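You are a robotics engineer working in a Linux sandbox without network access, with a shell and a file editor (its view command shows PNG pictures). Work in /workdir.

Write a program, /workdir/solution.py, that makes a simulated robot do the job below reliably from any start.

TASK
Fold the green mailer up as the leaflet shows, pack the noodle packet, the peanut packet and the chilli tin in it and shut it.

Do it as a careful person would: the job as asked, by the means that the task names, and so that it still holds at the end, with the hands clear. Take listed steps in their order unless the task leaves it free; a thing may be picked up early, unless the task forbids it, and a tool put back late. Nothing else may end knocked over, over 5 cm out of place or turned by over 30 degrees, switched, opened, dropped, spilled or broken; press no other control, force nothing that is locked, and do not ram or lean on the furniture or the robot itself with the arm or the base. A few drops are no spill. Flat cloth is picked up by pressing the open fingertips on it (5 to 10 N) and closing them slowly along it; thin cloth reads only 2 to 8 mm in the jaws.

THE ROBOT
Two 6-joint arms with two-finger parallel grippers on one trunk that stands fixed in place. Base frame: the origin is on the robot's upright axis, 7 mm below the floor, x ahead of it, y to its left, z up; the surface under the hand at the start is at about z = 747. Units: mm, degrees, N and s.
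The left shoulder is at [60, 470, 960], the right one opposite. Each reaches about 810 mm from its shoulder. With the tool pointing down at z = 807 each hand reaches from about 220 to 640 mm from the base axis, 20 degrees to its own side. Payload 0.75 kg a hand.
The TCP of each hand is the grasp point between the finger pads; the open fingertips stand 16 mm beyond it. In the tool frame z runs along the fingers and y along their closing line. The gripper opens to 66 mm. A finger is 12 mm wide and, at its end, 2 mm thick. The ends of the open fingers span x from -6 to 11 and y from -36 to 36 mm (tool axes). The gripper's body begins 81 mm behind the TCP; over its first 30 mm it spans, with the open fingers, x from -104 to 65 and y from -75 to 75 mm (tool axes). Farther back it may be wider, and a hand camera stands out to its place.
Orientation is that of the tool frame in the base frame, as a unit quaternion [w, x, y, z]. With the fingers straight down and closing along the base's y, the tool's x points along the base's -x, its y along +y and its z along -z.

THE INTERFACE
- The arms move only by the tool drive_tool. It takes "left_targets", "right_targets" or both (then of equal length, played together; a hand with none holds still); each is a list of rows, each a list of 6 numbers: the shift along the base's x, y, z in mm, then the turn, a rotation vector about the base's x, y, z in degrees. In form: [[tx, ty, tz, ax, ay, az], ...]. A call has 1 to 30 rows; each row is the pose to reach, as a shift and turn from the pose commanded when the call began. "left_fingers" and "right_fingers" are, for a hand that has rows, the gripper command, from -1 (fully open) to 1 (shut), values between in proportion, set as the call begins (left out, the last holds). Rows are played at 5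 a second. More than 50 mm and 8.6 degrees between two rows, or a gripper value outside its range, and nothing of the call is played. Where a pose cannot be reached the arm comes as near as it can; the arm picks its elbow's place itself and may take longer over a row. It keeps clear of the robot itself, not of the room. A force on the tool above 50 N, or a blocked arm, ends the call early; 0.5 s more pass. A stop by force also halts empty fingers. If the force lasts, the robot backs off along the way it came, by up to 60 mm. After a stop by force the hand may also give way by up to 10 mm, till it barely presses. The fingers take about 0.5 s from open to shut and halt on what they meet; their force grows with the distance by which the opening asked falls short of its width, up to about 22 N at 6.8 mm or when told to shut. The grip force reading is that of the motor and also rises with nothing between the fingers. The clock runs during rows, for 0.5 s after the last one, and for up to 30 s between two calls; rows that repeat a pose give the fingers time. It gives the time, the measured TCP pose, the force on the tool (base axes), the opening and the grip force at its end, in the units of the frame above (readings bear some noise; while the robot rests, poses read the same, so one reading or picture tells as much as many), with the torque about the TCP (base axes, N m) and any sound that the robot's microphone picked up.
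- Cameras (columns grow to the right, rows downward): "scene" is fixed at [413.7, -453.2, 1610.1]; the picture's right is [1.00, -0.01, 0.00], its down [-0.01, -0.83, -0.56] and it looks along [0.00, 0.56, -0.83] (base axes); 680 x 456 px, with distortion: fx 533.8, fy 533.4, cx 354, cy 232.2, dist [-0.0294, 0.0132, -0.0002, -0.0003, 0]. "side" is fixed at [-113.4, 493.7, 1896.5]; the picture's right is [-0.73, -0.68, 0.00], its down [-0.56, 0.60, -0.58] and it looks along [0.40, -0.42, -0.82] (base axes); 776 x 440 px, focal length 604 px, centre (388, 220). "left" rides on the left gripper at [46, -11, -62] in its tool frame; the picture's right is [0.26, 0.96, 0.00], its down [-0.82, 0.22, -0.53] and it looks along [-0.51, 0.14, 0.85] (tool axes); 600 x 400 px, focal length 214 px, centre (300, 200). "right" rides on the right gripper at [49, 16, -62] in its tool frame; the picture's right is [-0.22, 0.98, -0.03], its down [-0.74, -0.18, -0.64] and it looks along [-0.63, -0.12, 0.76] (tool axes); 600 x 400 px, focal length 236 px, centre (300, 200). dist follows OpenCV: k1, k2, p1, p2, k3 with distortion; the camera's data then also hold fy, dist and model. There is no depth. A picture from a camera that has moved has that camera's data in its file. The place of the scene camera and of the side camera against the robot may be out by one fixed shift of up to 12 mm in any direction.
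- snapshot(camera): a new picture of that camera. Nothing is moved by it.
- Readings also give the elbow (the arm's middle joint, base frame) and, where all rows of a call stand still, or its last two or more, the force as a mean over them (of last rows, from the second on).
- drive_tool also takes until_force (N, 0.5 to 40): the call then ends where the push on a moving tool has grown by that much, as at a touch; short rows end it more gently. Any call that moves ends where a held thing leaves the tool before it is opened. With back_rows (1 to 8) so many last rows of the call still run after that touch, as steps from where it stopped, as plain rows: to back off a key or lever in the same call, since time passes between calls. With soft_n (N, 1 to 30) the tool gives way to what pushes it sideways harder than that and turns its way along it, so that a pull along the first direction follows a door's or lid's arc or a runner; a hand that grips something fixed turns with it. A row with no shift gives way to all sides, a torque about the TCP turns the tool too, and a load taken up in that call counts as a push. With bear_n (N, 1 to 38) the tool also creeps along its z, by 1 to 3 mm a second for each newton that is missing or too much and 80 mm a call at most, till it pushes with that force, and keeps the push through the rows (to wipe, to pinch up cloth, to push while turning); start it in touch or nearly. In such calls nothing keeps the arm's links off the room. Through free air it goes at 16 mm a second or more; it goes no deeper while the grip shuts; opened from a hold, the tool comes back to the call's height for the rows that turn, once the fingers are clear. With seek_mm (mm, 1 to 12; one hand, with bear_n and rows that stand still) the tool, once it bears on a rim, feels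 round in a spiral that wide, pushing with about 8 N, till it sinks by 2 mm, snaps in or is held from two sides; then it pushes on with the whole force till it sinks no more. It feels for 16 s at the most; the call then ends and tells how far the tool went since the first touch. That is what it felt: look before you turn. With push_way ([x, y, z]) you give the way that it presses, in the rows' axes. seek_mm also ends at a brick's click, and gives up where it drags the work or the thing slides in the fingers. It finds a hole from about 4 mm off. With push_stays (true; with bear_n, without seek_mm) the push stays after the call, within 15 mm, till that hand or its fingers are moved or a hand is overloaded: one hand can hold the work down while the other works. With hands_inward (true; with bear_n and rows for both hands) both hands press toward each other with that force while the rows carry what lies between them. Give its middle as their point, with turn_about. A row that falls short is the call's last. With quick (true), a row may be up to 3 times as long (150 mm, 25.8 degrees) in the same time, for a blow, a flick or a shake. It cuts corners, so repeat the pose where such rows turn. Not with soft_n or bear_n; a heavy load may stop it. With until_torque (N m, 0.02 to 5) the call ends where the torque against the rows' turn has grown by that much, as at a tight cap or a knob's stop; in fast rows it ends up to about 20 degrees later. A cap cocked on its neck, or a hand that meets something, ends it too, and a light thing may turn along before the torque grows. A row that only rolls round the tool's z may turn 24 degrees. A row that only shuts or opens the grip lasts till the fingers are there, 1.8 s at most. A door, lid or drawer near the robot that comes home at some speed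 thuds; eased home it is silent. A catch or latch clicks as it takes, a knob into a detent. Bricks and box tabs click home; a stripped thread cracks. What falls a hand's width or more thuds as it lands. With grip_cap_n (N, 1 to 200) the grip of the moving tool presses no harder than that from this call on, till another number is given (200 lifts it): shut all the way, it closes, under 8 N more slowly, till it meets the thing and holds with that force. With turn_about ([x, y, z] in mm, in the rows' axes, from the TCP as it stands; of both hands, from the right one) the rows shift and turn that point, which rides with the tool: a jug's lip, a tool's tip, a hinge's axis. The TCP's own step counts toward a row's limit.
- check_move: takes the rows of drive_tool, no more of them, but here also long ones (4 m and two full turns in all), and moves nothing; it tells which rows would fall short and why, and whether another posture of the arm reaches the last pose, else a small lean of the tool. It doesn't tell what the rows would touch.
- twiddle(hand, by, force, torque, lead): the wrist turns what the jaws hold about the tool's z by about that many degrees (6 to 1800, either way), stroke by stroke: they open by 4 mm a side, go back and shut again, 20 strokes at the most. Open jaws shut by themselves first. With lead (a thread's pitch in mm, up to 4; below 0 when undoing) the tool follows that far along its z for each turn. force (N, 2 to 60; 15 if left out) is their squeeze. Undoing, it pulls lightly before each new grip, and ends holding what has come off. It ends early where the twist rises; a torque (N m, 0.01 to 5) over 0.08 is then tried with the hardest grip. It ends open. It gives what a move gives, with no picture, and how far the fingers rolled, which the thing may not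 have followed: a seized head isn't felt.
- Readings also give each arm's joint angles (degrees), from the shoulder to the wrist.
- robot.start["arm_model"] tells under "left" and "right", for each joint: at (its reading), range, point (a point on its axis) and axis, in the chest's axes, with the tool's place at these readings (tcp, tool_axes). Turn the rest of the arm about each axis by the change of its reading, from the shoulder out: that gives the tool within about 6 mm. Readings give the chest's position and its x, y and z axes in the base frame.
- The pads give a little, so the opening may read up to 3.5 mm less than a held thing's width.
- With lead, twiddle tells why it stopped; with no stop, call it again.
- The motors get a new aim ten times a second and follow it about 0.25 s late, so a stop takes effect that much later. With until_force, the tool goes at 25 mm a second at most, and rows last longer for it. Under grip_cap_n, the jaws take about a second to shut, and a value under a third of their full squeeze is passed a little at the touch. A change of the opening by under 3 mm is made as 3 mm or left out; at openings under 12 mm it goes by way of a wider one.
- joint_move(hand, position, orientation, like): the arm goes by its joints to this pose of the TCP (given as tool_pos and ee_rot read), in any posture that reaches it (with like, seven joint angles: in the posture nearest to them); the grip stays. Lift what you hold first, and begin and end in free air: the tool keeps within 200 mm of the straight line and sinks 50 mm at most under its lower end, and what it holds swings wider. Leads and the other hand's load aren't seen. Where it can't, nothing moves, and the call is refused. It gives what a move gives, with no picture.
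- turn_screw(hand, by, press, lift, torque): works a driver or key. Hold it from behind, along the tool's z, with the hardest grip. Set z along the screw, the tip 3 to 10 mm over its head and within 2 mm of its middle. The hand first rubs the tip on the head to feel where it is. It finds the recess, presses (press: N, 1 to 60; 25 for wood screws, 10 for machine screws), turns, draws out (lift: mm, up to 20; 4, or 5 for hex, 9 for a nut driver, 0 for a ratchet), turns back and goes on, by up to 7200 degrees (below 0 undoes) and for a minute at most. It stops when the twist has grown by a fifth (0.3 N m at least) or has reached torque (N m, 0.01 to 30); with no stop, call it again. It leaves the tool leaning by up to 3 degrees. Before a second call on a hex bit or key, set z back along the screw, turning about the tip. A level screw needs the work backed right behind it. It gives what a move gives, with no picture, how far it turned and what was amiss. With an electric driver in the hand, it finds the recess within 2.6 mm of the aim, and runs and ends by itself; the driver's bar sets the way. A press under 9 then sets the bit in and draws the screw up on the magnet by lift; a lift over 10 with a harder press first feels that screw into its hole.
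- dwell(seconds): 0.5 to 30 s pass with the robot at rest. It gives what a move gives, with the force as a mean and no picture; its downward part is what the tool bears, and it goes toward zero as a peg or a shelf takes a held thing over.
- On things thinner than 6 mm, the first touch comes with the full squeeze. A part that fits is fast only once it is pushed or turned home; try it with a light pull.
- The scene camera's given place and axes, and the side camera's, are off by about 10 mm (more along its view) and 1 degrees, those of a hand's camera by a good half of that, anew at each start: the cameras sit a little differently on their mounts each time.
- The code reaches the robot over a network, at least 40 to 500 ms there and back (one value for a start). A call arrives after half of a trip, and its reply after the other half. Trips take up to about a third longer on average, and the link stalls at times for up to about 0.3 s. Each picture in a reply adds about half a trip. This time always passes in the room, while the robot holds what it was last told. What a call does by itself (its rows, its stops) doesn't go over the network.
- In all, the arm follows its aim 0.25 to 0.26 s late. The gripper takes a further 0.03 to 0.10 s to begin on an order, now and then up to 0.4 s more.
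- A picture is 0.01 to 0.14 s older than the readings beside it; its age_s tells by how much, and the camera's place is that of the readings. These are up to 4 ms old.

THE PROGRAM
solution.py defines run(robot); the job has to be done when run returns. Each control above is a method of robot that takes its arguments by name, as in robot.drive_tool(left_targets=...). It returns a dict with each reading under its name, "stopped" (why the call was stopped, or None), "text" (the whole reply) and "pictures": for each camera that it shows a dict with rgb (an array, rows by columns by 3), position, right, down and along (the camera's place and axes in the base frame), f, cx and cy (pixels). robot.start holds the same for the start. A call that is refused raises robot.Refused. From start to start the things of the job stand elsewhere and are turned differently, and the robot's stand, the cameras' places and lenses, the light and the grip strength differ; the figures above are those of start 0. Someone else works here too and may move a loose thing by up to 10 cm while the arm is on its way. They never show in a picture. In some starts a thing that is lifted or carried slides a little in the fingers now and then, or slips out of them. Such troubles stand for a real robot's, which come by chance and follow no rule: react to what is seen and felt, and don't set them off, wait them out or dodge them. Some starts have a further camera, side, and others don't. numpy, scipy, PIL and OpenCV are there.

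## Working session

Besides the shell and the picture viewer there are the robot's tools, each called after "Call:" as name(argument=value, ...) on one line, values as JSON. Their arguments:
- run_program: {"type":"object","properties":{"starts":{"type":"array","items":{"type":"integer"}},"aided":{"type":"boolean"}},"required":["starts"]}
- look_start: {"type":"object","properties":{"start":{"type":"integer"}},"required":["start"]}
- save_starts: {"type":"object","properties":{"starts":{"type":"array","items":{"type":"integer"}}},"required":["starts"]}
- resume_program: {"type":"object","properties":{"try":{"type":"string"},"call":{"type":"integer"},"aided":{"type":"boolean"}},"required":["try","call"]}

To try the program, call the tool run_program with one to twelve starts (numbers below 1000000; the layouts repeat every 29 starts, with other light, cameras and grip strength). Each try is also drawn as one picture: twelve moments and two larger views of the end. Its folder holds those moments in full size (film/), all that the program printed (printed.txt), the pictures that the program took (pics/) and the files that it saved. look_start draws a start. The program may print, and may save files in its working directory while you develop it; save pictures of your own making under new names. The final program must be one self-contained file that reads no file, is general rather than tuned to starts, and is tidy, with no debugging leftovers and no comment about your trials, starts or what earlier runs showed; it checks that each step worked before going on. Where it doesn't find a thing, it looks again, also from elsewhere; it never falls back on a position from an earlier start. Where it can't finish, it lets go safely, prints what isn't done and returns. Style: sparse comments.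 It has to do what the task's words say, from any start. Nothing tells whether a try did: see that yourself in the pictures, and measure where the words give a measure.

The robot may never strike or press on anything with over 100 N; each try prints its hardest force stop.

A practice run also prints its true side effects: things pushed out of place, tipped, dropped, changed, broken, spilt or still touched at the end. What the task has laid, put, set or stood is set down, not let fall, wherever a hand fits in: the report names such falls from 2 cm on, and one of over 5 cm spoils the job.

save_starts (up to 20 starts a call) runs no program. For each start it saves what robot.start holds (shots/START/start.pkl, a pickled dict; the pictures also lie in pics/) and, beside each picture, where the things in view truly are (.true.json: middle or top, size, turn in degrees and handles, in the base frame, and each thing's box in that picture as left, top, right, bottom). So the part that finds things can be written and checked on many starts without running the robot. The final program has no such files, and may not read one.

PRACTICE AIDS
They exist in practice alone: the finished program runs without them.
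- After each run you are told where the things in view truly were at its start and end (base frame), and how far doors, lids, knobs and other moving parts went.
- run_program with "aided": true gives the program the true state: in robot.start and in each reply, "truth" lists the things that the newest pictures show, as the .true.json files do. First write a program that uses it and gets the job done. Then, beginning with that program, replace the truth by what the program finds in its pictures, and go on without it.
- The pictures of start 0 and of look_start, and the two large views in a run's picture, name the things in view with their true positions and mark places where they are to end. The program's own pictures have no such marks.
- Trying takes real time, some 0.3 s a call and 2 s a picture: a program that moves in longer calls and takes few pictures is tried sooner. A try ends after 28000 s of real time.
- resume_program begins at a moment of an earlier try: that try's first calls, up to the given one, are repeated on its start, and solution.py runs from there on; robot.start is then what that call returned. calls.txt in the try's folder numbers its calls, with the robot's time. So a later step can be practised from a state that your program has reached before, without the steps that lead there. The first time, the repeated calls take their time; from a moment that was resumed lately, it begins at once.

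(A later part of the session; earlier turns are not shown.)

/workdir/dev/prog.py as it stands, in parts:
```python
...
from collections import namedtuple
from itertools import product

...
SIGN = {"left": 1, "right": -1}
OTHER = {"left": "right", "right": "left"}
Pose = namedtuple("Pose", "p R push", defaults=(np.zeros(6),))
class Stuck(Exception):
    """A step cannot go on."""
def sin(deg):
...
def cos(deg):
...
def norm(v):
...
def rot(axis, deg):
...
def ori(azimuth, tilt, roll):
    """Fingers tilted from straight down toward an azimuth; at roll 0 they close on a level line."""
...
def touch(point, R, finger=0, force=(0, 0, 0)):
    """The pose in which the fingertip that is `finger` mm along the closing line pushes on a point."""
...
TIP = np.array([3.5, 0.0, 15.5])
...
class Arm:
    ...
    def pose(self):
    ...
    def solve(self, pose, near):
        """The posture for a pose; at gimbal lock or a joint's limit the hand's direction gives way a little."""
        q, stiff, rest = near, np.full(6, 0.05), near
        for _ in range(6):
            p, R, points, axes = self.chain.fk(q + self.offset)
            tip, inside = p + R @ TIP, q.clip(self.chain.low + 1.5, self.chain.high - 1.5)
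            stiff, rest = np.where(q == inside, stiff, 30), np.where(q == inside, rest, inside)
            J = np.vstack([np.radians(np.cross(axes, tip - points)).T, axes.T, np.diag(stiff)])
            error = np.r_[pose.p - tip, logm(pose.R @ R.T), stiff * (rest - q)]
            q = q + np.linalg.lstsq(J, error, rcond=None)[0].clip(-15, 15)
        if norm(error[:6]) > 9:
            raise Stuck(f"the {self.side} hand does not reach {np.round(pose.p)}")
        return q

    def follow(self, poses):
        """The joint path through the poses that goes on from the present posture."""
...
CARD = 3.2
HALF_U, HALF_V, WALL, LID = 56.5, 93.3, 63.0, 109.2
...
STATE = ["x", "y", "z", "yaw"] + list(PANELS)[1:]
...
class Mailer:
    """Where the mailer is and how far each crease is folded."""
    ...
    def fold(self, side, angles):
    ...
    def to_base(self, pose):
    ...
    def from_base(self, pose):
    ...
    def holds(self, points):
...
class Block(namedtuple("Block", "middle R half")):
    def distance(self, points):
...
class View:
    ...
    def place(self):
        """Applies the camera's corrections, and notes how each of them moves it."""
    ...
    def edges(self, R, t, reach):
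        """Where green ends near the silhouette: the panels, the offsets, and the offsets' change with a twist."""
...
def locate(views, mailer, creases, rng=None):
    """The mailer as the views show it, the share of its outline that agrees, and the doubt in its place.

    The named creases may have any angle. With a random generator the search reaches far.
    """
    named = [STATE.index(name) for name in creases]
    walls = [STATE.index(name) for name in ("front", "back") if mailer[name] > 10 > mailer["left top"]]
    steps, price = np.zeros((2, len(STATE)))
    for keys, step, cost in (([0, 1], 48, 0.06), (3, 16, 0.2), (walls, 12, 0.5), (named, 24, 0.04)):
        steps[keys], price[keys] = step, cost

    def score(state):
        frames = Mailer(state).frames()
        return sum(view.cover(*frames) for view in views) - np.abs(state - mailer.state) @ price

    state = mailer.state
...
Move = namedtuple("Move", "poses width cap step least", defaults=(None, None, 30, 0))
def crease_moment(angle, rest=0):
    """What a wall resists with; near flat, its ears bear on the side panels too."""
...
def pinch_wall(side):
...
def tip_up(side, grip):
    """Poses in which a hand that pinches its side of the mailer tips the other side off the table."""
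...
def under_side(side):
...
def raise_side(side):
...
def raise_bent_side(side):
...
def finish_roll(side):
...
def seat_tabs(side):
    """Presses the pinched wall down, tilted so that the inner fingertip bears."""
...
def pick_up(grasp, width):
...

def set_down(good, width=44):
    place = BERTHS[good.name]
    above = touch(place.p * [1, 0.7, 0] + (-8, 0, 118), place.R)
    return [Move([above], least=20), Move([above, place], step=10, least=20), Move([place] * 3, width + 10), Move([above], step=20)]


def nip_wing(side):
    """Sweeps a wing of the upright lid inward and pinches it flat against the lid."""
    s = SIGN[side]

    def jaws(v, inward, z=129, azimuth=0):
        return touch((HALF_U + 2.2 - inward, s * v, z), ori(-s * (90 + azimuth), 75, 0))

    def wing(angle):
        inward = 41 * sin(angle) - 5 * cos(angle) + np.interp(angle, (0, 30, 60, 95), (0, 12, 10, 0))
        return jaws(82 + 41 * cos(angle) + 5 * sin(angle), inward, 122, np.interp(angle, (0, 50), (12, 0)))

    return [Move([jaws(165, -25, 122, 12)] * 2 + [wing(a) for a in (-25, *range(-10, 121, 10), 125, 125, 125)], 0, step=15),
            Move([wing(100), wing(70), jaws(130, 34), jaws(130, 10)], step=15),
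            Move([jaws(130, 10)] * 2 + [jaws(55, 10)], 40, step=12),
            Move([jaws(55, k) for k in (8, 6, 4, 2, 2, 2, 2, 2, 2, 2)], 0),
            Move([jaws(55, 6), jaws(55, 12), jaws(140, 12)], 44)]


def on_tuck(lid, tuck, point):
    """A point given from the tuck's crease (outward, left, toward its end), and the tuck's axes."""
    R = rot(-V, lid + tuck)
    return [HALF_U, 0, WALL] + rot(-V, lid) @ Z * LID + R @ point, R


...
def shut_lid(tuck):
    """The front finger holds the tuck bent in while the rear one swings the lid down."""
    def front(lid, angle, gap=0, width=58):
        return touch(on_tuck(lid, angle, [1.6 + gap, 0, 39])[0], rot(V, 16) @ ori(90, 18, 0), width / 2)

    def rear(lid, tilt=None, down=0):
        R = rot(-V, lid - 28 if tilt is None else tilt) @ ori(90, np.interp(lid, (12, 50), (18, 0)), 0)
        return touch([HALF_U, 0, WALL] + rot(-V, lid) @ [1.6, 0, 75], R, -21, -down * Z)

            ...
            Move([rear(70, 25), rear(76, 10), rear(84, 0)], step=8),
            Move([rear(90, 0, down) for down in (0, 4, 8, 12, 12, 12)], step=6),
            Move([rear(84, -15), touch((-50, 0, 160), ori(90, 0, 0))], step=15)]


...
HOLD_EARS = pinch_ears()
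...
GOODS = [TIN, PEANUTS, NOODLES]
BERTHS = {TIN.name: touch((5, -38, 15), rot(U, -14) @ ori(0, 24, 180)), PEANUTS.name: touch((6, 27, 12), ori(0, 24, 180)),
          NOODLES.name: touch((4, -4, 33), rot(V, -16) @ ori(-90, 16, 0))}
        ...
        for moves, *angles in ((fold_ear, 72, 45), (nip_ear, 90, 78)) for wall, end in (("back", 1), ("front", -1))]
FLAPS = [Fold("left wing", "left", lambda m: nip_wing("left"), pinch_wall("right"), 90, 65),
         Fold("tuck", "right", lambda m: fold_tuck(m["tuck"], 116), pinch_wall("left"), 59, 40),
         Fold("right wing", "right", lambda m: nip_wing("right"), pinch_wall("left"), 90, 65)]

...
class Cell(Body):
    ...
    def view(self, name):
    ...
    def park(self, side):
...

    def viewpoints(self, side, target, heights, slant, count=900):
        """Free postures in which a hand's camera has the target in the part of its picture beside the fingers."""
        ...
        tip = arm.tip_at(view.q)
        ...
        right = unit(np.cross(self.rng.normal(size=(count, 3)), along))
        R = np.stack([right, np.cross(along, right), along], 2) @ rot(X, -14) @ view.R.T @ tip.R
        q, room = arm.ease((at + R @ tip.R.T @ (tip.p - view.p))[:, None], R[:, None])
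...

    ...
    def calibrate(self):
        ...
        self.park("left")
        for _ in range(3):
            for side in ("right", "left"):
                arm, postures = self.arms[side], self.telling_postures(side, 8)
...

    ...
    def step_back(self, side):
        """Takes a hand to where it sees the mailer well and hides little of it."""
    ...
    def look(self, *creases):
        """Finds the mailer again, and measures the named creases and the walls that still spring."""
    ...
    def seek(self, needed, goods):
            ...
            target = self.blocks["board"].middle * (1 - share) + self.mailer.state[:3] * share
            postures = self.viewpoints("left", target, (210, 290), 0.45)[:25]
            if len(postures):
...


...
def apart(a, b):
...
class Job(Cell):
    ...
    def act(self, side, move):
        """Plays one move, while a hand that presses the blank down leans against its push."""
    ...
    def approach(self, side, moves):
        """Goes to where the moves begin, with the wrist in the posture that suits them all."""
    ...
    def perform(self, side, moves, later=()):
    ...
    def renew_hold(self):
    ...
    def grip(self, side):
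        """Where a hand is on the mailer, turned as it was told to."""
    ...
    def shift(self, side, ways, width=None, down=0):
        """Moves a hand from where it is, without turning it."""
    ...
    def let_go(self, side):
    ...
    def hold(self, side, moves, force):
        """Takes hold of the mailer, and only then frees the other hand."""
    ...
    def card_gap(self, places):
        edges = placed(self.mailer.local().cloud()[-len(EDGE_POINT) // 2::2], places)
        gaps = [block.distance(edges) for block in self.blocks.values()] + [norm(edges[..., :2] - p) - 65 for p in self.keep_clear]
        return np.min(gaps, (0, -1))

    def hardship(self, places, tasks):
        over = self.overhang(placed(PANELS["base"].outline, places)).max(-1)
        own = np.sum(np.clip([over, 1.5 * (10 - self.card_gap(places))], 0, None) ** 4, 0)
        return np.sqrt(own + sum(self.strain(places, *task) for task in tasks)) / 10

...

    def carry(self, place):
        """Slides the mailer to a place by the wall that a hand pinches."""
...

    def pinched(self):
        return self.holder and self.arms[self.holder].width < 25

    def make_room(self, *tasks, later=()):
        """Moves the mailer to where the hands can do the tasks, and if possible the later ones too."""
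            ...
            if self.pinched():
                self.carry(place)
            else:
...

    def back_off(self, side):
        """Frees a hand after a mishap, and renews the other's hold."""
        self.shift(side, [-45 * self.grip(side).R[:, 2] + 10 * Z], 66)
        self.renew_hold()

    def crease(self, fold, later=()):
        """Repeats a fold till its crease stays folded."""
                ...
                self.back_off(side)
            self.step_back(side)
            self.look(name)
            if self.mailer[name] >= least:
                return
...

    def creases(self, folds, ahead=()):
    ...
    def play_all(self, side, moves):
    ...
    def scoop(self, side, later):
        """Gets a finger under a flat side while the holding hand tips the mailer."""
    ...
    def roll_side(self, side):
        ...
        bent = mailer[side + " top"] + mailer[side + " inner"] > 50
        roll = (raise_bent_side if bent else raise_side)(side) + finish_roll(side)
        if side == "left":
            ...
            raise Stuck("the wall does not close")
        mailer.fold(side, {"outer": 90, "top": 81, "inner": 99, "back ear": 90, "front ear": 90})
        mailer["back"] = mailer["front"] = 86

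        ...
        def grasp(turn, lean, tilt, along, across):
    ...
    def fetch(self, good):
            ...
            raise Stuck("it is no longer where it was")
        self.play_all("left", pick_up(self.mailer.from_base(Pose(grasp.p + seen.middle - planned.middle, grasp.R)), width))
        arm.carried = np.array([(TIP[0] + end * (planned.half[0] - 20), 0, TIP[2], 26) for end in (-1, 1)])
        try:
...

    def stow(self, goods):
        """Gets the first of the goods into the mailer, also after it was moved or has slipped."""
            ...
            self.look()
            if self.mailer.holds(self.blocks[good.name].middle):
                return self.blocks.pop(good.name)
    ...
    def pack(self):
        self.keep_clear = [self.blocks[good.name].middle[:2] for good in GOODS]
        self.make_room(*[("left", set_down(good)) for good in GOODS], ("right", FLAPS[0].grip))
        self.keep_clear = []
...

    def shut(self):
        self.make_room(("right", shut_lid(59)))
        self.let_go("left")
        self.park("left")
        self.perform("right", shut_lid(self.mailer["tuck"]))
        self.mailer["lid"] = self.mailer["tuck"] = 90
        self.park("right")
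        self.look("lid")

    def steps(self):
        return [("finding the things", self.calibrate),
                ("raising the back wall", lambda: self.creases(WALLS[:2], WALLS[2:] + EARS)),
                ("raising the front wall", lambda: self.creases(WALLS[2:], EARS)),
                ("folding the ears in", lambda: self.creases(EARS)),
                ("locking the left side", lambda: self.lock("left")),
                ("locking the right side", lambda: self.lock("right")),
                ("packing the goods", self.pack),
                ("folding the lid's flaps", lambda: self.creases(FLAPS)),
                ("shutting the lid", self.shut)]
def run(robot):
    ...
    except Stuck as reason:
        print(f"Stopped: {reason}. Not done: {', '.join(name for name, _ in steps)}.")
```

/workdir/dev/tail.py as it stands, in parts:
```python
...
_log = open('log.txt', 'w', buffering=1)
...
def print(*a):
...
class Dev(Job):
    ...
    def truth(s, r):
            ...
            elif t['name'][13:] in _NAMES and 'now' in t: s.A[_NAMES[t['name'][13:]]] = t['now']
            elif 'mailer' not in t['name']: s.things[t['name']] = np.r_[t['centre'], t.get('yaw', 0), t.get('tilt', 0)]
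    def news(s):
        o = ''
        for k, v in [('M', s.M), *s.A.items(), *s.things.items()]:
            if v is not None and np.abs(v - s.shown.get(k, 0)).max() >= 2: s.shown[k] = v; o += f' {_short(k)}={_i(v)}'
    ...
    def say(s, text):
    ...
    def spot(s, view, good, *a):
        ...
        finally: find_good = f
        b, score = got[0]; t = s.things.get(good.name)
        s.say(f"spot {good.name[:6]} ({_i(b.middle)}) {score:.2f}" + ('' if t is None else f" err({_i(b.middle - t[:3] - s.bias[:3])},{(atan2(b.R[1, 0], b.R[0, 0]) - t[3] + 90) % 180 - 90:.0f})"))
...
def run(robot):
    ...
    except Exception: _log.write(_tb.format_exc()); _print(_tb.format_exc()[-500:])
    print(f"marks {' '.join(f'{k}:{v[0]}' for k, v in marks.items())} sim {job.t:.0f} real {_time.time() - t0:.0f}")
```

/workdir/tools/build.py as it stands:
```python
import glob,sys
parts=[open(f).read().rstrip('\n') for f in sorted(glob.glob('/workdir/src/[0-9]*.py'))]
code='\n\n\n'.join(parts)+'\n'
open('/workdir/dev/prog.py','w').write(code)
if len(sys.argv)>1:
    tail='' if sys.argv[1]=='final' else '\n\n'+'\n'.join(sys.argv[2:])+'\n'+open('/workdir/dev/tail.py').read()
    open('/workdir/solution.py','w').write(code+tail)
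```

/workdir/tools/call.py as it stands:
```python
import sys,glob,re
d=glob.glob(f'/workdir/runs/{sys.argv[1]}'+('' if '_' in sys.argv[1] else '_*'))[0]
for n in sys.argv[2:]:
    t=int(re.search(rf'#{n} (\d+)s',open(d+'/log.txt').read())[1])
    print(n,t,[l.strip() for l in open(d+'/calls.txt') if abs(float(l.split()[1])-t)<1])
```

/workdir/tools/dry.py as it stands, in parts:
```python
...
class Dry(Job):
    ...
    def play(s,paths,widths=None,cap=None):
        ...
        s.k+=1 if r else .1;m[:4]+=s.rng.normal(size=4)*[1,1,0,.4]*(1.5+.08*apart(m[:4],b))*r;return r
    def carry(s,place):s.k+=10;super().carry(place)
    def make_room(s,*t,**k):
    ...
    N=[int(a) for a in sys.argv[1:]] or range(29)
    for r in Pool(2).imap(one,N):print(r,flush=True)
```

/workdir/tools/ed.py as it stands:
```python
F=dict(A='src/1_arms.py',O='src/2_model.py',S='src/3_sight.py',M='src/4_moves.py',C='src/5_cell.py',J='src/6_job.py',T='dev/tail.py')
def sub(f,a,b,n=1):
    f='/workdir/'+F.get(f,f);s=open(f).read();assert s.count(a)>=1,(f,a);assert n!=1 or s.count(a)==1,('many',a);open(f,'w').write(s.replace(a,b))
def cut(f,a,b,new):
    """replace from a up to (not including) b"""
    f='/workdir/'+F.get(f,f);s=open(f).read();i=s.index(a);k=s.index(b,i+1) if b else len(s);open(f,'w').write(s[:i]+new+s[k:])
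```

View /workdir/runs/132_start12/film.png

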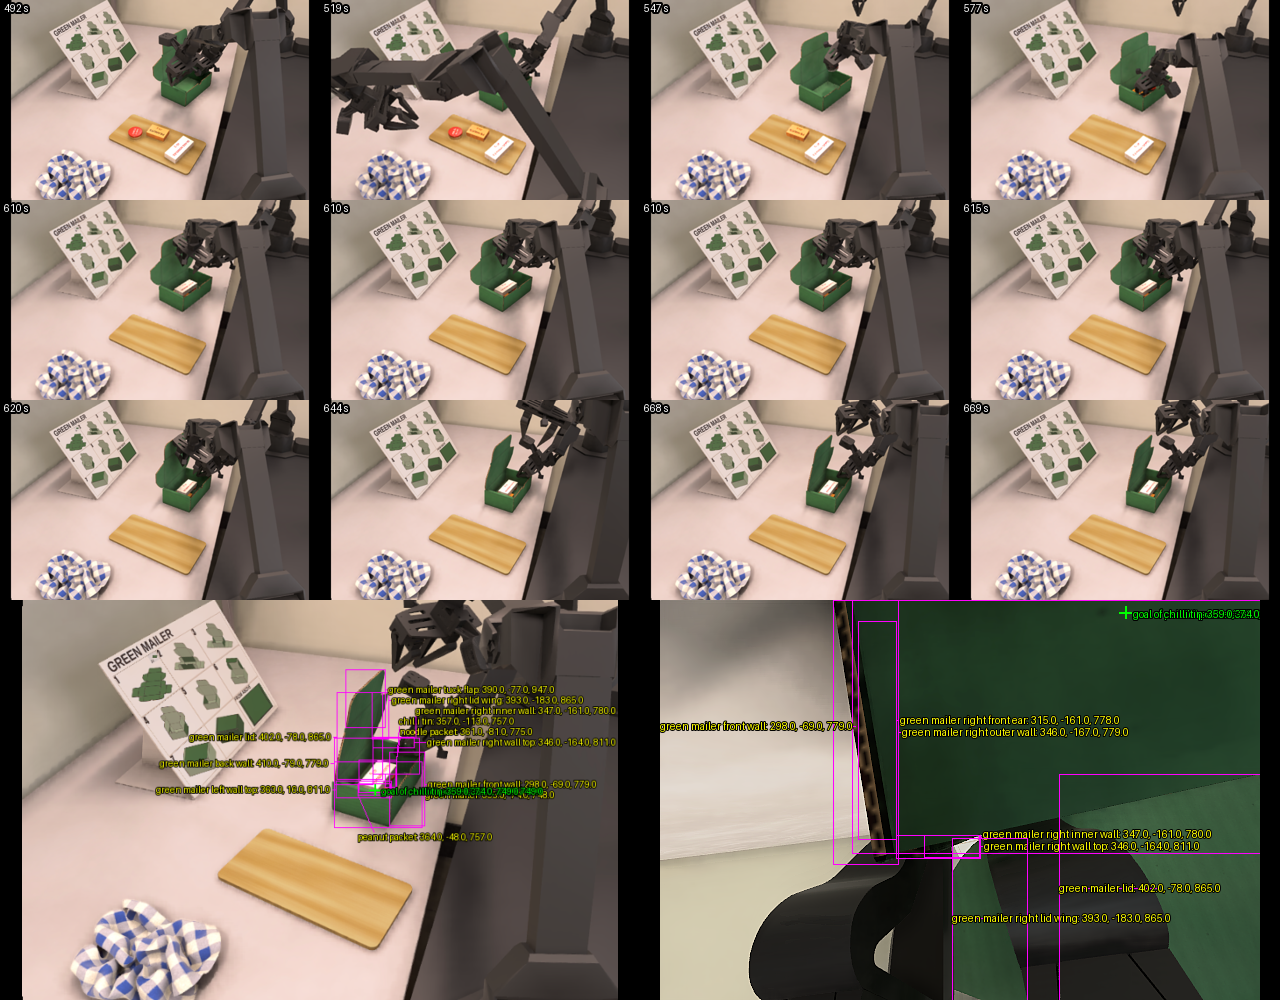

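```bash
cd /workdir; cat > /tmp/e.py <<'E'
import sys;sys.path.insert(0,'tools')
from ed import *
cut('M','def nip_wing(side):','def on_tuck','''def nip_wing(side, lid):
    """Sweeps a wing inward, which draws the lid forward a little, and pinches it flat against the lid."""
    s = SIGN[side]

    def jaws(v, inward, z=129, azimuth=0, force=(0, 0, 0)):
        return touch((HALF_U + 2.2 - inward, s * v, z), ori(-s * (90 + azimuth), 75, 0), 0, force)

    def wing(angle, share=1):
        inward = 39 * sin(angle) - 5 * cos(angle) + np.interp(angle, (0, 30, 60, 100), (0, 16, 15, 3)) + 50 * sin(lid)
        force = share * crease_moment(max(angle, 0)) / 70 * np.array([-cos(angle), -s * sin(angle), 0])
        return jaws(82 + 39 * cos(angle) + 5 * sin(angle), inward, 114, np.interp(angle, (0, 50), (12, 0)), force)

    return [Move([jaws(165, -25, 122, 12)] * 2 + [wing(a) for a in (-25, *range(-10, 121, 10), 125, 125, 125)], 0, step=15),
            Move([wing(100, 0.3), wing(70, 0), jaws(130, 34), jaws(130, 10)], step=15),
            Move([jaws(130, 10)] * 2 + [jaws(55, 10)], 40, step=12),
            Move([jaws(55, k) for k in (8, 6, 4, 2, 2, 2, 2, 2, 2, 2)], 0),
            Move([jaws(55, 6), jaws(55, 12), jaws(140, 12)], 44)]


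''')
sub('M','nip_wing("left")','nip_wing("left", m["lid"])');sub('M','nip_wing("right")','nip_wing("right", m["lid"])')
sub('S','''    walls = [STATE.index(name) for name in ("front", "back") if mailer[name] > 10 > mailer["left top"]]
''','''    springy = ["lid"] if mailer["right top"] > 10 else [k for k in ("front", "back") if mailer[k] > 10 > mailer["left top"]]
    walls = [STATE.index(name) for name in springy]
''')
sub('J','mailer["back"] = mailer["front"] = 86','mailer["back"] = mailer["front"] = 86 if side == "left" else 89')
sub('C','def viewpoints(self, side, target, heights, slant, count=900):','def viewpoints(self, side, target, heights, slant, aside=14, count=900):')
sub('C','rot(X, -14)','rot(X, -aside)')
sub('C','(210, 290), 0.45)','(210, 290), 0.45, 25)')
sub('J','''        for _ in range(6):
            self.shift("left", [0 * Z], 66)''','''        for attempt in range(6):
            self.shift("left", [0 * Z], 66)''')
sub('J','if self.mailer.holds(self.blocks[good.name].middle):','if attempt and self.mailer.holds(self.blocks[good.name].middle):')
sub('T',"s.things[t['name']] =","s.things[t['name'][:6]] =");sub('T','s.things.get(good.name)','s.things.get(good.name[:6])')
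sub('T','''*s.things.items()]:''','''*[t for t in s.things.items() if len(t[0]) < 7 and (s.M is None or norm(t[1][:2] - s.M[:2]) > 60 or len(s.arms['left'].carried))]]:''')
E
python3 /tmp/e.py; cat > dev/t.py <<'E'
def TRY(j):
    j.mailer['back'] = 89
    m = nip_wing('left', 0); j.approach('left', m)
    P = m[0].poses
    for a, b in ((0, 6), (6, 8), (8, 10), (10, 12), (12, 14), (14, 16), (16, 20)):
        j.act('left', m[0]._replace(poses=P[a:b])); j.view('side'); j.say('x')
    j.play_all('left', m[1:]); j.mailer['left wing'] = 90; j.step_back('left'); j.look('left wing')
    j.creases(FLAPS[1:])
E
python3 tools/build.py dev "RESUME=('132',7,451)" "$(cat dev/t.py)"; python3 tools/call.py 132 451
```

```text
451 620 ['442 619.6 s drive_tool', '443 619.6 s snapshot', '444 619.8 s snapshot']
```

Call:
resume_program(try="132_start12", call=444, aided=true)

```text
start 12: the program ran to its end; ended at 704 s after 56 calls; force stops 0; side effects: kit box left side is still touched; kit box left inner is still touched; picture: runs/133_start12/film.png
truly, at the start (base frame, mm): green mailer middle [331.0, -129.0, 747.0], turned -90.0 degrees; noodle packet middle [297.0, 224.0, 764.0], turned 72.0 degrees; green mailer inside top [335.0, -129.0, 749.0], turned -90.0 degrees; peanut packet middle [385.0, 182.0, 763.0], turned -5.0 degrees; chilli tin middle [452.0, 210.0, 763.0], turned -78.0 degrees; green mailer front wall middle [243.0, -129.0, 747.0], turned to 0.0 degrees (shut 90.0, open 0.0); green mailer back wall middle [419.0, -128.0, 747.0], turned to -0.0 degrees (shut 90.0, open 0.0); small goods board middle [379.0, 206.0, 750.0], turned -99.0 degrees; green mailer left outer wall middle [330.0, -4.0, 747.0], turned to -0.0 degrees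 (shut 90.0, open 0.0); green mailer left front ear middle [244.0, -14.0, 747.0], turned to -0.0 degrees (shut 90.0, open 0.0); green mailer left back ear middle [417.0, -13.0, 747.0], turned to 0.0 degrees (shut 90.0, open 0.0); green mailer left wall top middle [330.0, 31.0, 747.0], turned to 0.0 degrees (shut 90.0, open 0.0); green mailer right outer wall middle [331.0, -254.0, 747.0], turned to -0.0 degrees (shut 90.0, open 0.0); green mailer right front ear middle [245.0, -244.0, 747.0], turned to -0.0 degrees (shut 90.0, open 0.0); green mailer right back ear middle [418.0, -243.0, 747.0], turned to 0.0 degrees (shut 90.0, open 0.0); green mailer left inner wall middle [330.0, 66.0, 747.0], turned to 0.0 degrees (shut 90.0, open 0.0)
truly, at the end (base frame, mm): green mailer middle [365.0, -76.0, 747.0], turned -100.0 degrees; noodle packet middle [372.0, -84.0, 775.0], turned 77.0 degrees; green mailer inside top [369.0, -77.0, 749.0], turned -100.0 degrees; peanut packet middle [379.0, -52.0, 757.0], turned -11.0 degrees; chilli tin middle [365.0, -115.0, 757.0], turned -86.0 degrees; green mailer left wall top middle [381.0, 13.0, 811.0], turned to 80.9 degrees (shut 90.0, open 0.0); green mailer left inner wall middle [380.0, 9.0, 781.0], turned to 99.5 degrees (shut 90.0, open 0.0); green mailer left outer wall middle [381.0, 16.0, 779.0], turned to 89.8 degrees (shut 90.0, open 0.0); green mailer left lid wing middle [413.0, -3.0, 866.0], turned to 94.8 degrees (shut 90.0, open 0.0); green mailer front wall middle [309.0, -66.0, 779.0], turned to 89.5 degrees (shut 90.0, open 0.0); green mailer back wall middle [421.0, -86.0, 779.0], turned to 90.2 degrees (shut 90.0, open 0.0); green mailer lid middle [422.0, -86.0, 865.0], turned to -1.3 degrees (shut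 90.0, open 0.0); green mailer tuck flap middle [400.0, -82.0, 936.0], turned to 57.0 degrees (shut 90.0, open 0.0); green mailer right inner wall middle [350.0, -161.0, 781.0], turned to 97.7 degrees (shut 90.0, open 0.0); green mailer right wall top middle [349.0, -165.0, 811.0], turned to 81.6 degrees (shut 90.0, open 0.0); green mailer right lid wing middle [385.0, -161.0, 866.0], turned to 94.6 degrees (shut 90.0, open 0.0)
truly, parts that move: green mailer front wall turns from 90 (shut) to 0 (open) degrees: 0 at the start, 0 to 89.5 on the way, 89.5 at the end; green mailer back wall turns from 90 (shut) to 0 (open) degrees: -0 at the start, -0 to 91.2 on the way, 90.2 at the end; green mailer left outer wall turns from 90 (shut) to 0 (open) degrees: -0 at the start, -0 to 90.1 on the way, 89.8 at the end; green mailer left front ear turns from 90 (shut) to 0 (open) degrees: -0 at the start, -0 to -0 on the way, -0 at the end; green mailer left back ear turns from 90 (shut) to 0 (open) degrees: 0 at the start, 0 to 0 on the way, 0 at the end; green mailer left wall top turns from 90 (shut) to 0 (open) degrees: 0 at the start, 0 to 80.9 on the way, 80.9 at the end; green mailer right outer wall turns from 90 (shut) to 0 (open) degrees: -0 at the start, -0 to 90.3 on the way, 89.6 at the end; green mailer right front ear turns from 90 (shut) to 0 (open) degrees: -0 at the start, -0 to -0 on the way, -0 at the end
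marks 0:0 1:48 2:97 3:145 4:272 5:313 6:353 7:451 8:507 sim 704 real 208
```

```bash
cd /workdir; cat runs/133_start12/log.txt | cut -c1-130
```

```text
#451 620s STEP 7 folding the lid's flaps
#454 625s   go3 l(79,160,124) e(-5,-5,2) L(0,1,0) w50
#455 627s   l(53,122,112) e(1,1,-2) L(1,-2,-1) w0 lid=4 Lwing=9
#456 627s x
#457 628s   l(31,121,114) e(3,2,-0) L(0,-3,-1) w0 back=91 lid=7 Lwing=29
#458 628s x
#459 630s   l(18,112,114) e(1,1,0) L(-1,-2,-0) w0 Lwing=50
#460 630s x
#461 631s   l(11,99,115) e(-1,-1,1) L(0,-3,-0) w0 Lwing=70
#462 631s x lid=5
#463 632s   l(11,84,117) e(-3,-3,3) L(-1,0,1) w0 lid=2 Lwing=92
#464 632s x
#465 633s   l(17,71,118) e(-1,-3,4) L(1,-3,-1) w0 lid=-0 Lwing=112
#466 633s x
#467 635s   l(23,63,118) e(2,-1,4) L(1,-2,-2) w0 Lwing=124
#468 635s x
#469 637s   l(47,129,130) e(-1,-1,1) L(1,0,0) w0 Lwing=64
#470 640s   l(51,59,130) e(2,4,1) L(1,-3,-1) w40 Lwing=133
#471 642s   l(56,57,131) e(0,2,2) L(4,-4,-2) w5 Lwing=172
#472 644s   l(47,141,128) e(1,1,-1) L(0,-1,-3) w44 Lwing=95
#474 648s   go2 l(-109,99,287) e(1,1,0) L(1,-1,0) w44
#477 648s look (369,-76,748,-10) d(0,-1,0,1) err(0,-1,-1,0) Lwing:90/95
#477 648s CREASE tuck
#478 651s   go1 l(-34,100,106) e(1,0,1) L(-1,0,2) w44
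#479 653s   l(2,90,46) e(0,0,1) L(1,-1,-1) w30
#480 655s   l(3,90,46) e(1,0,1) L(0,0,0) w8
#481 656s   l(3,90,46) e(0,0,0) L(-1,1,-19) w8
#482 657s   r(1,-89,44) e(0,0,-0) L(0,0,-1) w8
#483 659s   r(-43,-128,113) e(0,1,-0) L(-1,-2,-1) w28
#485 659s look (370,-75,748,-10) d(0,0,0,-0) err(1,-1,0,0)
#487 664s   go2 r(58,-130,218) e(-1,0,1) L(0,-1,2) w28
#488 666s   r(58,-52,212) e(-1,0,-1) L(1,2,-1) w40
#489 667s   r(60,-51,212) e(1,1,0) L(-3,-5,3) w2
#491 678s   r(11,-51,186) e(-2,1,1) L(-1,-3,-4) w2 lid=4 tuck=66
#492 680s   r(-3,-150,199) e(0,0,1) L(1,1,-5) w30 lid=1 tuck=57
#493 682s   go1 r(-91,-216,218) e(0,0,1) L(1,2,-3) w30
#496 682s look (370,-75,748,-10) d(0,0,0,-0) err(1,-1,0,-0) tuck:54/57
#496 682s CREASE right wing
#498 687s   go2 r(84,-166,122) e(0,-1,0) L(-1,-1,-1) w30
#499 693s   r(22,-64,116) e(4,0,2) L(0,1,-1) w0 Rwing=124
#500 695s   r(48,-131,130) e(-1,-1,1) L(3,4,-3) w0 Rwing=64
#501 698s   r(48,-56,128) e(-1,-1,-1) L(2,4,-1) w40 lid=-2 Rwing=134
#502 700s   r(55,-56,129) e(-2,-1,-0) L(2,3,-3) w6 Rwing=172
#503 702s   r(48,-140,130) e(1,0,1) L(0,0,0) w44 Rwing=95
#504 704s   go1 r(136,-160,229) e(0,-1,-1) L(1,1,-2) w44
#507 704s look (370,-75,748,-10) d(0,0,0,-0) err(1,-1,0,-0) Rwing:95/95
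PRINT marks 0:0 1:48 2:97 3:145 4:272 5:313 6:353 7:451 8:507 sim 704 real 208
```

```bash
cd /workdir; python3 - <<'E'
import sys;sys.path.insert(0,'tools')
from ed import *
sub('M','(0, 16, 15, 3)','(0, 15, 13, 2)')
E
cat > dev/t.py <<'E'
def TRY(j):
    j.make_room(("right", shut_lid(59))); j.let_go("left"); j.park("left")
    m = shut_lid(j.mailer['tuck']); j.approach('right', m); j.look()
    for k in m:
        for i in range(0, len(k.poses), 3):
            j.act('right', k._replace(poses=k.poses[i:i + 3])); j.view('side'); j.view('right'); j.say('x')
    j.mailer["lid"] = j.mailer["tuck"] = 90
    j.step_back("right"); j.look("lid", "tuck")
E
python3 tools/build.py dev "RESUME=('133',8)" "$(cat dev/t.py)"
```

```text
(no output)
```

Call:
resume_program(try="133_start12", call=500, aided=true)

```text
start 12: the program ran to its end; ended at 737 s after 44 calls; force stops 0; side effects: none; picture: runs/134_start12/film.png
truly, at the start (base frame, mm): green mailer middle [331.0, -129.0, 747.0], turned -90.0 degrees; noodle packet middle [297.0, 224.0, 764.0], turned 72.0 degrees; green mailer inside top [335.0, -129.0, 749.0], turned -90.0 degrees; peanut packet middle [385.0, 182.0, 763.0], turned -5.0 degrees; chilli tin middle [452.0, 210.0, 763.0], turned -78.0 degrees; green mailer front wall middle [243.0, -129.0, 747.0], turned to 0.0 degrees (shut 90.0, open 0.0); green mailer back wall middle [419.0, -128.0, 747.0], turned to -0.0 degrees (shut 90.0, open 0.0); small goods board middle [379.0, 206.0, 750.0], turned -99.0 degrees; green mailer left outer wall middle [330.0, -4.0, 747.0], turned to -0.0 degrees (shut 90.0, open 0.0); green mailer left front ear middle [244.0, -14.0, 747.0], turned to -0.0 degrees (shut 90.0, open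 0.0); green mailer left back ear middle [417.0, -13.0, 747.0], turned to 0.0 degrees (shut 90.0, open 0.0); green mailer left wall top middle [330.0, 31.0, 747.0], turned to 0.0 degrees (shut 90.0, open 0.0); green mailer right outer wall middle [331.0, -254.0, 747.0], turned to -0.0 degrees (shut 90.0, open 0.0); green mailer right front ear middle [245.0, -244.0, 747.0], turned to -0.0 degrees (shut 90.0, open 0.0); green mailer right back ear middle [418.0, -243.0, 747.0], turned to 0.0 degrees (shut 90.0, open 0.0); green mailer left inner wall middle [330.0, 66.0, 747.0], turned to 0.0 degrees (shut 90.0, open 0.0)
truly, at the end (base frame, mm): green mailer right wall top middle [349.0, -166.0, 811.0], turned to 81.6 degrees (shut 90.0, open 0.0); green mailer right lid wing middle [351.0, -156.0, 785.0], turned to 94.6 degrees (shut 90.0, open 0.0); green mailer lid middle [365.0, -77.0, 808.0], turned to 91.2 degrees (shut 90.0, open 0.0); green mailer right inner wall middle [349.0, -162.0, 781.0], turned to 97.7 degrees (shut 90.0, open 0.0); green mailer right outer wall middle [348.0, -169.0, 779.0], turned to 89.6 degrees (shut 90.0, open 0.0); napkin middle [536.0, 434.0, 762.0], its own corners [[567.0, 478.0, 765.0], [632.0, 356.0, 755.0], [484.0, 375.0, 747.0], [439.0, 517.0, 747.0]], 25% lying open; green mailer front wall middle [308.0, -67.0, 779.0], turned to 89.2 degrees (shut 90.0, open 0.0); green mailer tuck flap middle [311.0, -68.0, 778.0], turned to 88.4 degrees (shut 90.0, open 0.0); green mailer back wall middle [420.0, -87.0, 779.0], turned to 91.2 degrees (shut 90.0, open 0.0); green mailer left wall top middle [380.0, 12.0, 811.0], turned to 80.7 degrees (shut 90.0, open 0.0); small goods board middle [379.0, 206.0, 750.0], turned -99.0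 degrees; green mailer left inner wall middle [380.0, 8.0, 781.0], turned to 98.6 degrees (shut 90.0, open 0.0); green mailer left outer wall middle [381.0, 15.0, 779.0], turned to 89.6 degrees (shut 90.0, open 0.0)
truly, parts that move: green mailer front wall turns from 90 (shut) to 0 (open) degrees: 0 at the start, 0 to 89.5 on the way, 89.2 at the end; green mailer back wall turns from 90 (shut) to 0 (open) degrees: -0 at the start, -0 to 91.2 on the way, 91.2 at the end; green mailer left outer wall turns from 90 (shut) to 0 (open) degrees: -0 at the start, -0 to 90.1 on the way, 89.6 at the end; green mailer left front ear turns from 90 (shut) to 0 (open) degrees: -0 at the start, -0 to 89.5 on the way, 89.5 at the end; green mailer left back ear turns from 90 (shut) to 0 (open) degrees: 0 at the start, 0 to 0 on the way, 0 at the end; green mailer left wall top turns from 90 (shut) to 0 (open) degrees: 0 at the start, 0 to 80.9 on the way, 80.7 at the end; green mailer right outer wall turns from 90 (shut) to 0 (open) degrees: -0 at the start, -0 to 90.3 on the way, 89.6 at the end; green mailer right front ear turns from 90 (shut) to 0 (open) degrees: -0 at the start, -0 to 89.8 on the way, 89.5 at the end
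marks 0:0 1:48 2:97 3:145 4:272 5:313 6:353 7:451 8:507 9:551 sim 736 real 54
```

```bash
cd /workdir; cat runs/134_start12/log.txt | grep -v ' x$' | cut -c1-130
```

```text
#507 704s STEP 8 shutting the lid
#508 706s   l(2,90,45) e(0,0,-0) L(1,-1,-1) w8
#509 708s   l(-41,129,115) e(0,-1,0) L(-1,1,-1) w28 small =379,206,750,-99,0
#510 710s   go1 l(-118,502,213) e(0,-1,1) L(2,0,-3) w28
#512 715s   go2 r(73,0,217) e(-1,0,0) L(0,-1,-0) w44
#516 715s look (370,-75,748,-10) d(0,0,0,0) err(1,-1,0,-0)
#517 717s   r(62,0,199) e(0,0,-1) L(0,0,0) w58
#520 719s   r(29,0,160) e(2,0,4) L(1,2,-2) w58 lid=11 tuck=89
#523 720s   r(29,2,145) e(-1,2,5) L(1,2,-5) w59 lid=6 tuck=111
#526 722s   r(25,1,144) e(3,1,2) L(0,0,-0) w41 tuck=120
#529 724s   r(-9,1,122) e(3,1,4) L(-1,-1,-1) w41 lid=35
#532 726s   r(-29,2,83) e(-1,2,4) L(1,1,-1) w41 lid=65 tuck=118
#535 729s   r(-38,1,77) e(1,1,4) L(0,0,-3) w43 lid=80 tuck=98
#538 730s   r(-39,1,63) e(0,1,-1) L(-1,-2,-7) w43 lid=91 tuck=88
#541 732s   r(-39,1,63) e(1,1,-1) L(-1,-2,-10) w43
#544 734s   r(-50,-1,158) e(0,-1,-2) L(0,0,2) w43
#547 736s   go1 r(-21,-117,289) e(1,0,-0) L(-2,-2,0) w43
#551 736s look (369,-76,748,-10) d(-1,-1,0,-0) err(0,-1,0,-0) lid:89/91 tuck:85/88
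PRINT marks 0:0 1:48 2:97 3:145 4:272 5:313 6:353 7:451 8:507 9:551 sim 736 real 54
```

```bash
cd /workdir; tail -1 /tmp/dry.txt | cut -c1-700; cat > /tmp/e.py <<'E'
import sys;sys.path.insert(0,'tools')
from ed import *
cut('J','    def shut(self):','    def steps(self):','''    def shut(self):
        self.make_room(("right", shut_lid(59)))
        if self.holder:
            self.let_go(self.holder)
        self.park("left")
        for _ in range(3):
            try:
                self.perform("right", shut_lid(self.mailer["tuck"]) if self.mailer["lid"] < 25 else press_lid())
            except Stuck as mishap:
                print(f"shutting the lid: {mishap}")
                self.back_off("right")
            self.mailer["lid"] = self.mailer["tuck"] = 90
            self.review("right", "lid", "tuck")
            if self.mailer["lid"] > 84:
                return
        raise Stuck("the lid does not stay shut")

''')
sub('M','''            Move([rear(90, 0, down) for down in (0, 4, 8, 12, 12, 12)], step=6),
            Move([rear(84, -15), touch((-50, 0, 160), ori(90, 0, 0))], step=15)]
''','''            *press_lid()[1:]]


def press_lid():
    def above(up, down=0):
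        return touch((-18, 0, WALL + CARD / 2 + up), ori(90, 0, 0), -21, -down * Z)
    return [Move([above(110), above(10)], 42, step=10),
            Move([above(0, down) for down in (0, 4, 8, 12, 12, 12)], step=6), Move([above(10), above(100)], step=15)]
''')
sub('J','''    def crease(self, fold, later=()):''','''    def clear_hands(self):
        for side in sorted(SIGN, key=lambda s: s == self.holder):
            with suppress(Stuck):
                if self.arms[side].pose().p[2] < self.mailer["z"] + 150:
                    self.let_go(side)
            with suppress(Stuck):
                self.park(side)

    def review(self, side, *creases):
        """Looks at the creases with one hand drawn back or, if that is not enough, with both out of the way."""
        try:
            self.step_back(side)
            self.look(*creases)
        except Stuck:
            self.clear_hands()
            self.step_back(OTHER[side])
            self.look(*creases)

    def crease(self, fold, later=()):''')
sub('J','''        self.shift(side, [-45 * self.grip(side).R[:, 2] + 10 * Z], 66)
        self.renew_hold()
''','''        with suppress(Stuck):
            self.shift(side, [-45 * self.grip(side).R[:, 2] + 10 * Z], 66)
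        if self.holder == side:
            self.holder = None
        with suppress(Stuck):
            self.renew_hold()
''')
sub('J','''            self.step_back(side)
            self.look(name)
''','''            self.review(side, name)
''')
sub('J','''                self.step_back(side)
                self.look(side + " outer",''','''                self.review(side, side + " outer",''')
sub('A','from itertools','from contextlib import suppress\nfrom itertools')
sub('J','''name for name, _ in steps)}.")''','''name for name, _ in steps)}.")
    if job.mailer:
        job.clear_hands()''')
sub('T','''    print(f"marks''','''    if 'LAST' not in globals() and 'TRY' not in globals():
        try: job.clear_hands()
        except Exception: _log.write(_tb.format_exc())
    print(f"marks''')
# goods go back on the board if they cannot be set down
cut('J','''        self.play_all("left", pick_up(self.mailer.from_base(Pose(''','    def stow(','''        grasp = Pose(grasp.p + seen.middle - planned.middle, grasp.R)
        self.play_all("left", pick_up(self.mailer.from_base(grasp), width))
        held, arm.carried = arm.width, np.array([(TIP[0] + k * (planned.half[0] - 20), 0, TIP[2], 26) for k in (-1, 1)])
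        try:
            self.perform("left", set_down(BERTHS[good.name], held))
        except Stuck:
            if abs(arm.width - held) < 4:
                put_back = set_down(self.mailer.from_base(grasp), held)
                self.approach("left", put_back)
                self.play_all("left", put_back)
            raise
        finally:
            arm.carried = arm.carried[:0]

''')
cut('M','def set_down(','    return [Move([above], least','''def set_down(place, width=44):
    above = touch(np.r_[place.p[:2] - 25 * place.R[:2, 2], 118], place.R)
''')
sub('J','set_down(good)) for good in GOODS]','set_down(berth)) for berth in BERTHS.values()]')
# two hands carry
cut('J','    def carry(self, place):','    def pinched(','''    def carry(self, place, sides):
        """Slides the mailer to a place by the wall that a hand pinches; the other hand may ride along."""
        now = self.mailer.state[:4]
        way = [Mailer(k) for k in (now, *np.linspace(now, place, int(apart(place, now) / 14) + 2))]
        grips = {side: touch(*self.grip(side)[:2], 0, -Z) for side in sides}
        self.play({side: self.arms[side].follow([at.to_base(grip) for at in way]) for side, grip in grips.items()})
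        self.mailer.state[:4] = place
        self.renew_hold()

''')
sub('J','def make_room(self, *tasks, later=()):','def make_room(self, *tasks, later=(), both=False):')
sub('J','self.carry(place)','self.carry(place, SIGN if both else [self.holder])')
cut('J','        roll = (raise_bent_side','        for _ in range(3):\n            if self.arms[side].width > 12','''        lift = raise_bent_side(side) if bent else under_side(side) + raise_side(side)
        finish = finish_roll(side) + seat_tabs(side)
        if side == "left" or self.holder != other:
            self.hold(other, *((HOLD_EARS, 22) if side == "left" else (pinch_wall(other), 12)))
        tipping = (other, [Move(tip_up(other, self.grip(other)), 9)])
        self.make_room((side, lift + finish), tipping)
        self.make_room((side, lift), tipping, later=[(side, finish)])
        if bent:
            self.perform(side, lift, finish)
        else:
            self.scoop(side, lift + finish)
            self.play_all(side, raise_side(side))
        mailer.fold(side, {"outer": 90, "top": 67, "inner": 12, "back ear": 90, "front ear": 90})
        self.make_room((side, finish), (other, [Move([self.grip(other)], 9)]), both=True)
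        self.play_all(side, finish_roll(side))
''')
sub('J','{"outer": 90, "top": 81, "inner": 99, "back ear": 90, "front ear": 90}','{"top": 81, "inner": 99}')
sub('J','''        gaps = [block.distance(edges) for block in self.blocks.values()] + [norm(edges[..., :2] - p) - 65 for p in self.keep_clear]
''','''        blocks = [*self.blocks.values(), self.blocks["board"]._replace(half=self.blocks["board"].half + 25 * Z)]
        gaps = [block.distance(edges) for block in blocks] + [norm(edges[..., :2] - p) - 65 for p in self.keep_clear]
''')
sub('J','1.5 * (10 - self.card_gap(places))','2 * (9 - self.card_gap(places))')
sub('tools/dry.py','def carry(s,place):s.k+=10;super().carry(place)','def carry(s,place,h):s.k+=10*len(h);super().carry(place,h)')
sub('tools/dry.py',"print(r,flush=True)","print(re.sub(r'\[. l-?\\d t-?\\d\] |(?<= )- ','',r)[:600],flush=True)")
E
python3 /tmp/e.py; python3 tools/build.py; python3 tools/dry.py 4 8 21 28
```

```text
28 / 2>399,-205,0 - / 10>459,-190,15(card:boar2) / 2>430,-187,10 - - - - 10>455,-175,32 - - 10>458,-176,29 / 10>435,-73,25(card:boar4) / 10>434,-79,17 / 10>429,-63,-26 [c l0 t0] [p l5 t5] [n l0 t0] / - 10>423,-63,-2 - - - / 10>421,-89,-17 / | 630s 95h cpu62
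4 / 4>293,-227,-7 <folding the back: the left arm has no free way> 10>342,-235,8 / 10>383,-242,8 / 10>357,-239,9 10>316,-271,3(0:j13) 10>398,-240,8(0:j15) 10>300,-290,17 10>351,-259,3 / 10>300,-224,-13(0:far-15 card:boar4) 10>310,-234,-1 20>308,-146,-14 / 10>318,-141,-6 / 10>350,-125,-23(0:j12) / 10>354,-126,-20 10>375,-119,-4 / / | 680s 103h cpu80
8 / 4>384,-259,4(1:j1-6) 10>395,-260,6 / 10>458,-253,24(1:j14) <folding the front: the right hand does not reach [ 598. -375.  893.]> 3>441,-186,54 / 0.1>441,-186,54(0:far-58) <folding the right back ear: the right hand does not reach [ 537. -231.> 0.1>441,-186,54(0:far-58) <folding the right back ear: the right hand does not reach [ 537. -231.> 0.1>441,-186,54(0:far-58) <folding the right back ear: the right hand does not reach [ 537. -231.> 0.1>441,-186,54(0:far-58) <folding the right back ear: the right hand does not reach [ 537. -231.> STUCK folding the ears in: the right back ear does not
21 / 1>390,-199,5 / 10>429,-195,10 / 10>391,-214,9 10>403,-206,10 10>401,-196,34 10>402,-198,16 / 10>382,-187,-20(0:j1-9 card:boar2) 10>367,-202,3 20>375,-108,-8 / / 10>383,-70,-16 / 10>376,-68,-6 / / | 618s 103h cpu53
28 / 2>399,-205,0 / 10>459,-190,15(card:boar2) / 2>429,-188,10 10>460,-158,35 <folding the left back ear: the left arm has no free way> 10>466,-159,31 / 10>427,-91,18 <locking the left side: the left hand does not reach [348. 147. 818.]> 10>413,-89,3 / / 10>420,-59,-18 / 10>410,-64,-3 / 10>410,-102,-12 / | 632s 100h cpu67/tmp/e.py:130: SyntaxWarning: invalid escape sequence '\['
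  sub('tools/dry.py',"print(r,flush=True)","print(re.sub(r'\[. l-?\\d t-?\\d\] |(?<= )- ','',r)[:600],flush=True)")
```

```bash
cd /workdir; python3 tools/build.py dev; df -h . | tail -1; cat tools/log.py
```

```text
/dev/vda        252G  4.1G   78G   5% /
"""tools/log.py RUN [from] [to] [level]: level 0 = headings, prints and crease looks; 1 = + lines with truth news; 2 = all"""
import sys,glob,re
a=sys.argv[1:]+[None]*3
for d in sorted(glob.glob(f'/workdir/runs/{a[0]}' + ('' if '_' in a[0] else '_*'))):
    lo,hi,lv=int(a[1] or 0),int(a[2] or 9999),int(a[3] or 0);n=0;out=[]
    for l in open(d+'/log.txt'):
        m=re.match(r'#(\d+) \d+s +(.*)',l)
        if m:n=int(m[1]);l=m[2]
        l=l.strip()
        if not lo<=n<=hi:continue
        e=re.search(r'err\((.*?)\)',l);bad=e and max(abs(float(x)) for x in e[1].split(','))>2
        if lv==0:
            if l.startswith('look'):
                k=re.findall(r'\S+:\S+/\S+',l)
                if k or bad:out.append(f"#{n} "+' '.join(k+[e[0]]*bool(bad)))
            elif l.startswith(('PRINT','!','RES')) or not m and not l.startswith(('scene','side','left','right')):out.append(f'#{n} '+l[:130])
        elif lv==2 or '=' in l or bad or l[0].isupper() or l[0]=='!' or ':' in l or not m:
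            out.append(f'{n} '+re.sub(r' (d|err)\(-?[01],-?[01],-?[01],-?[01]\)','',l)[:170])
    print(d.split('/')[-1],(' | ' if lv==0 else '\n').join(out))
```

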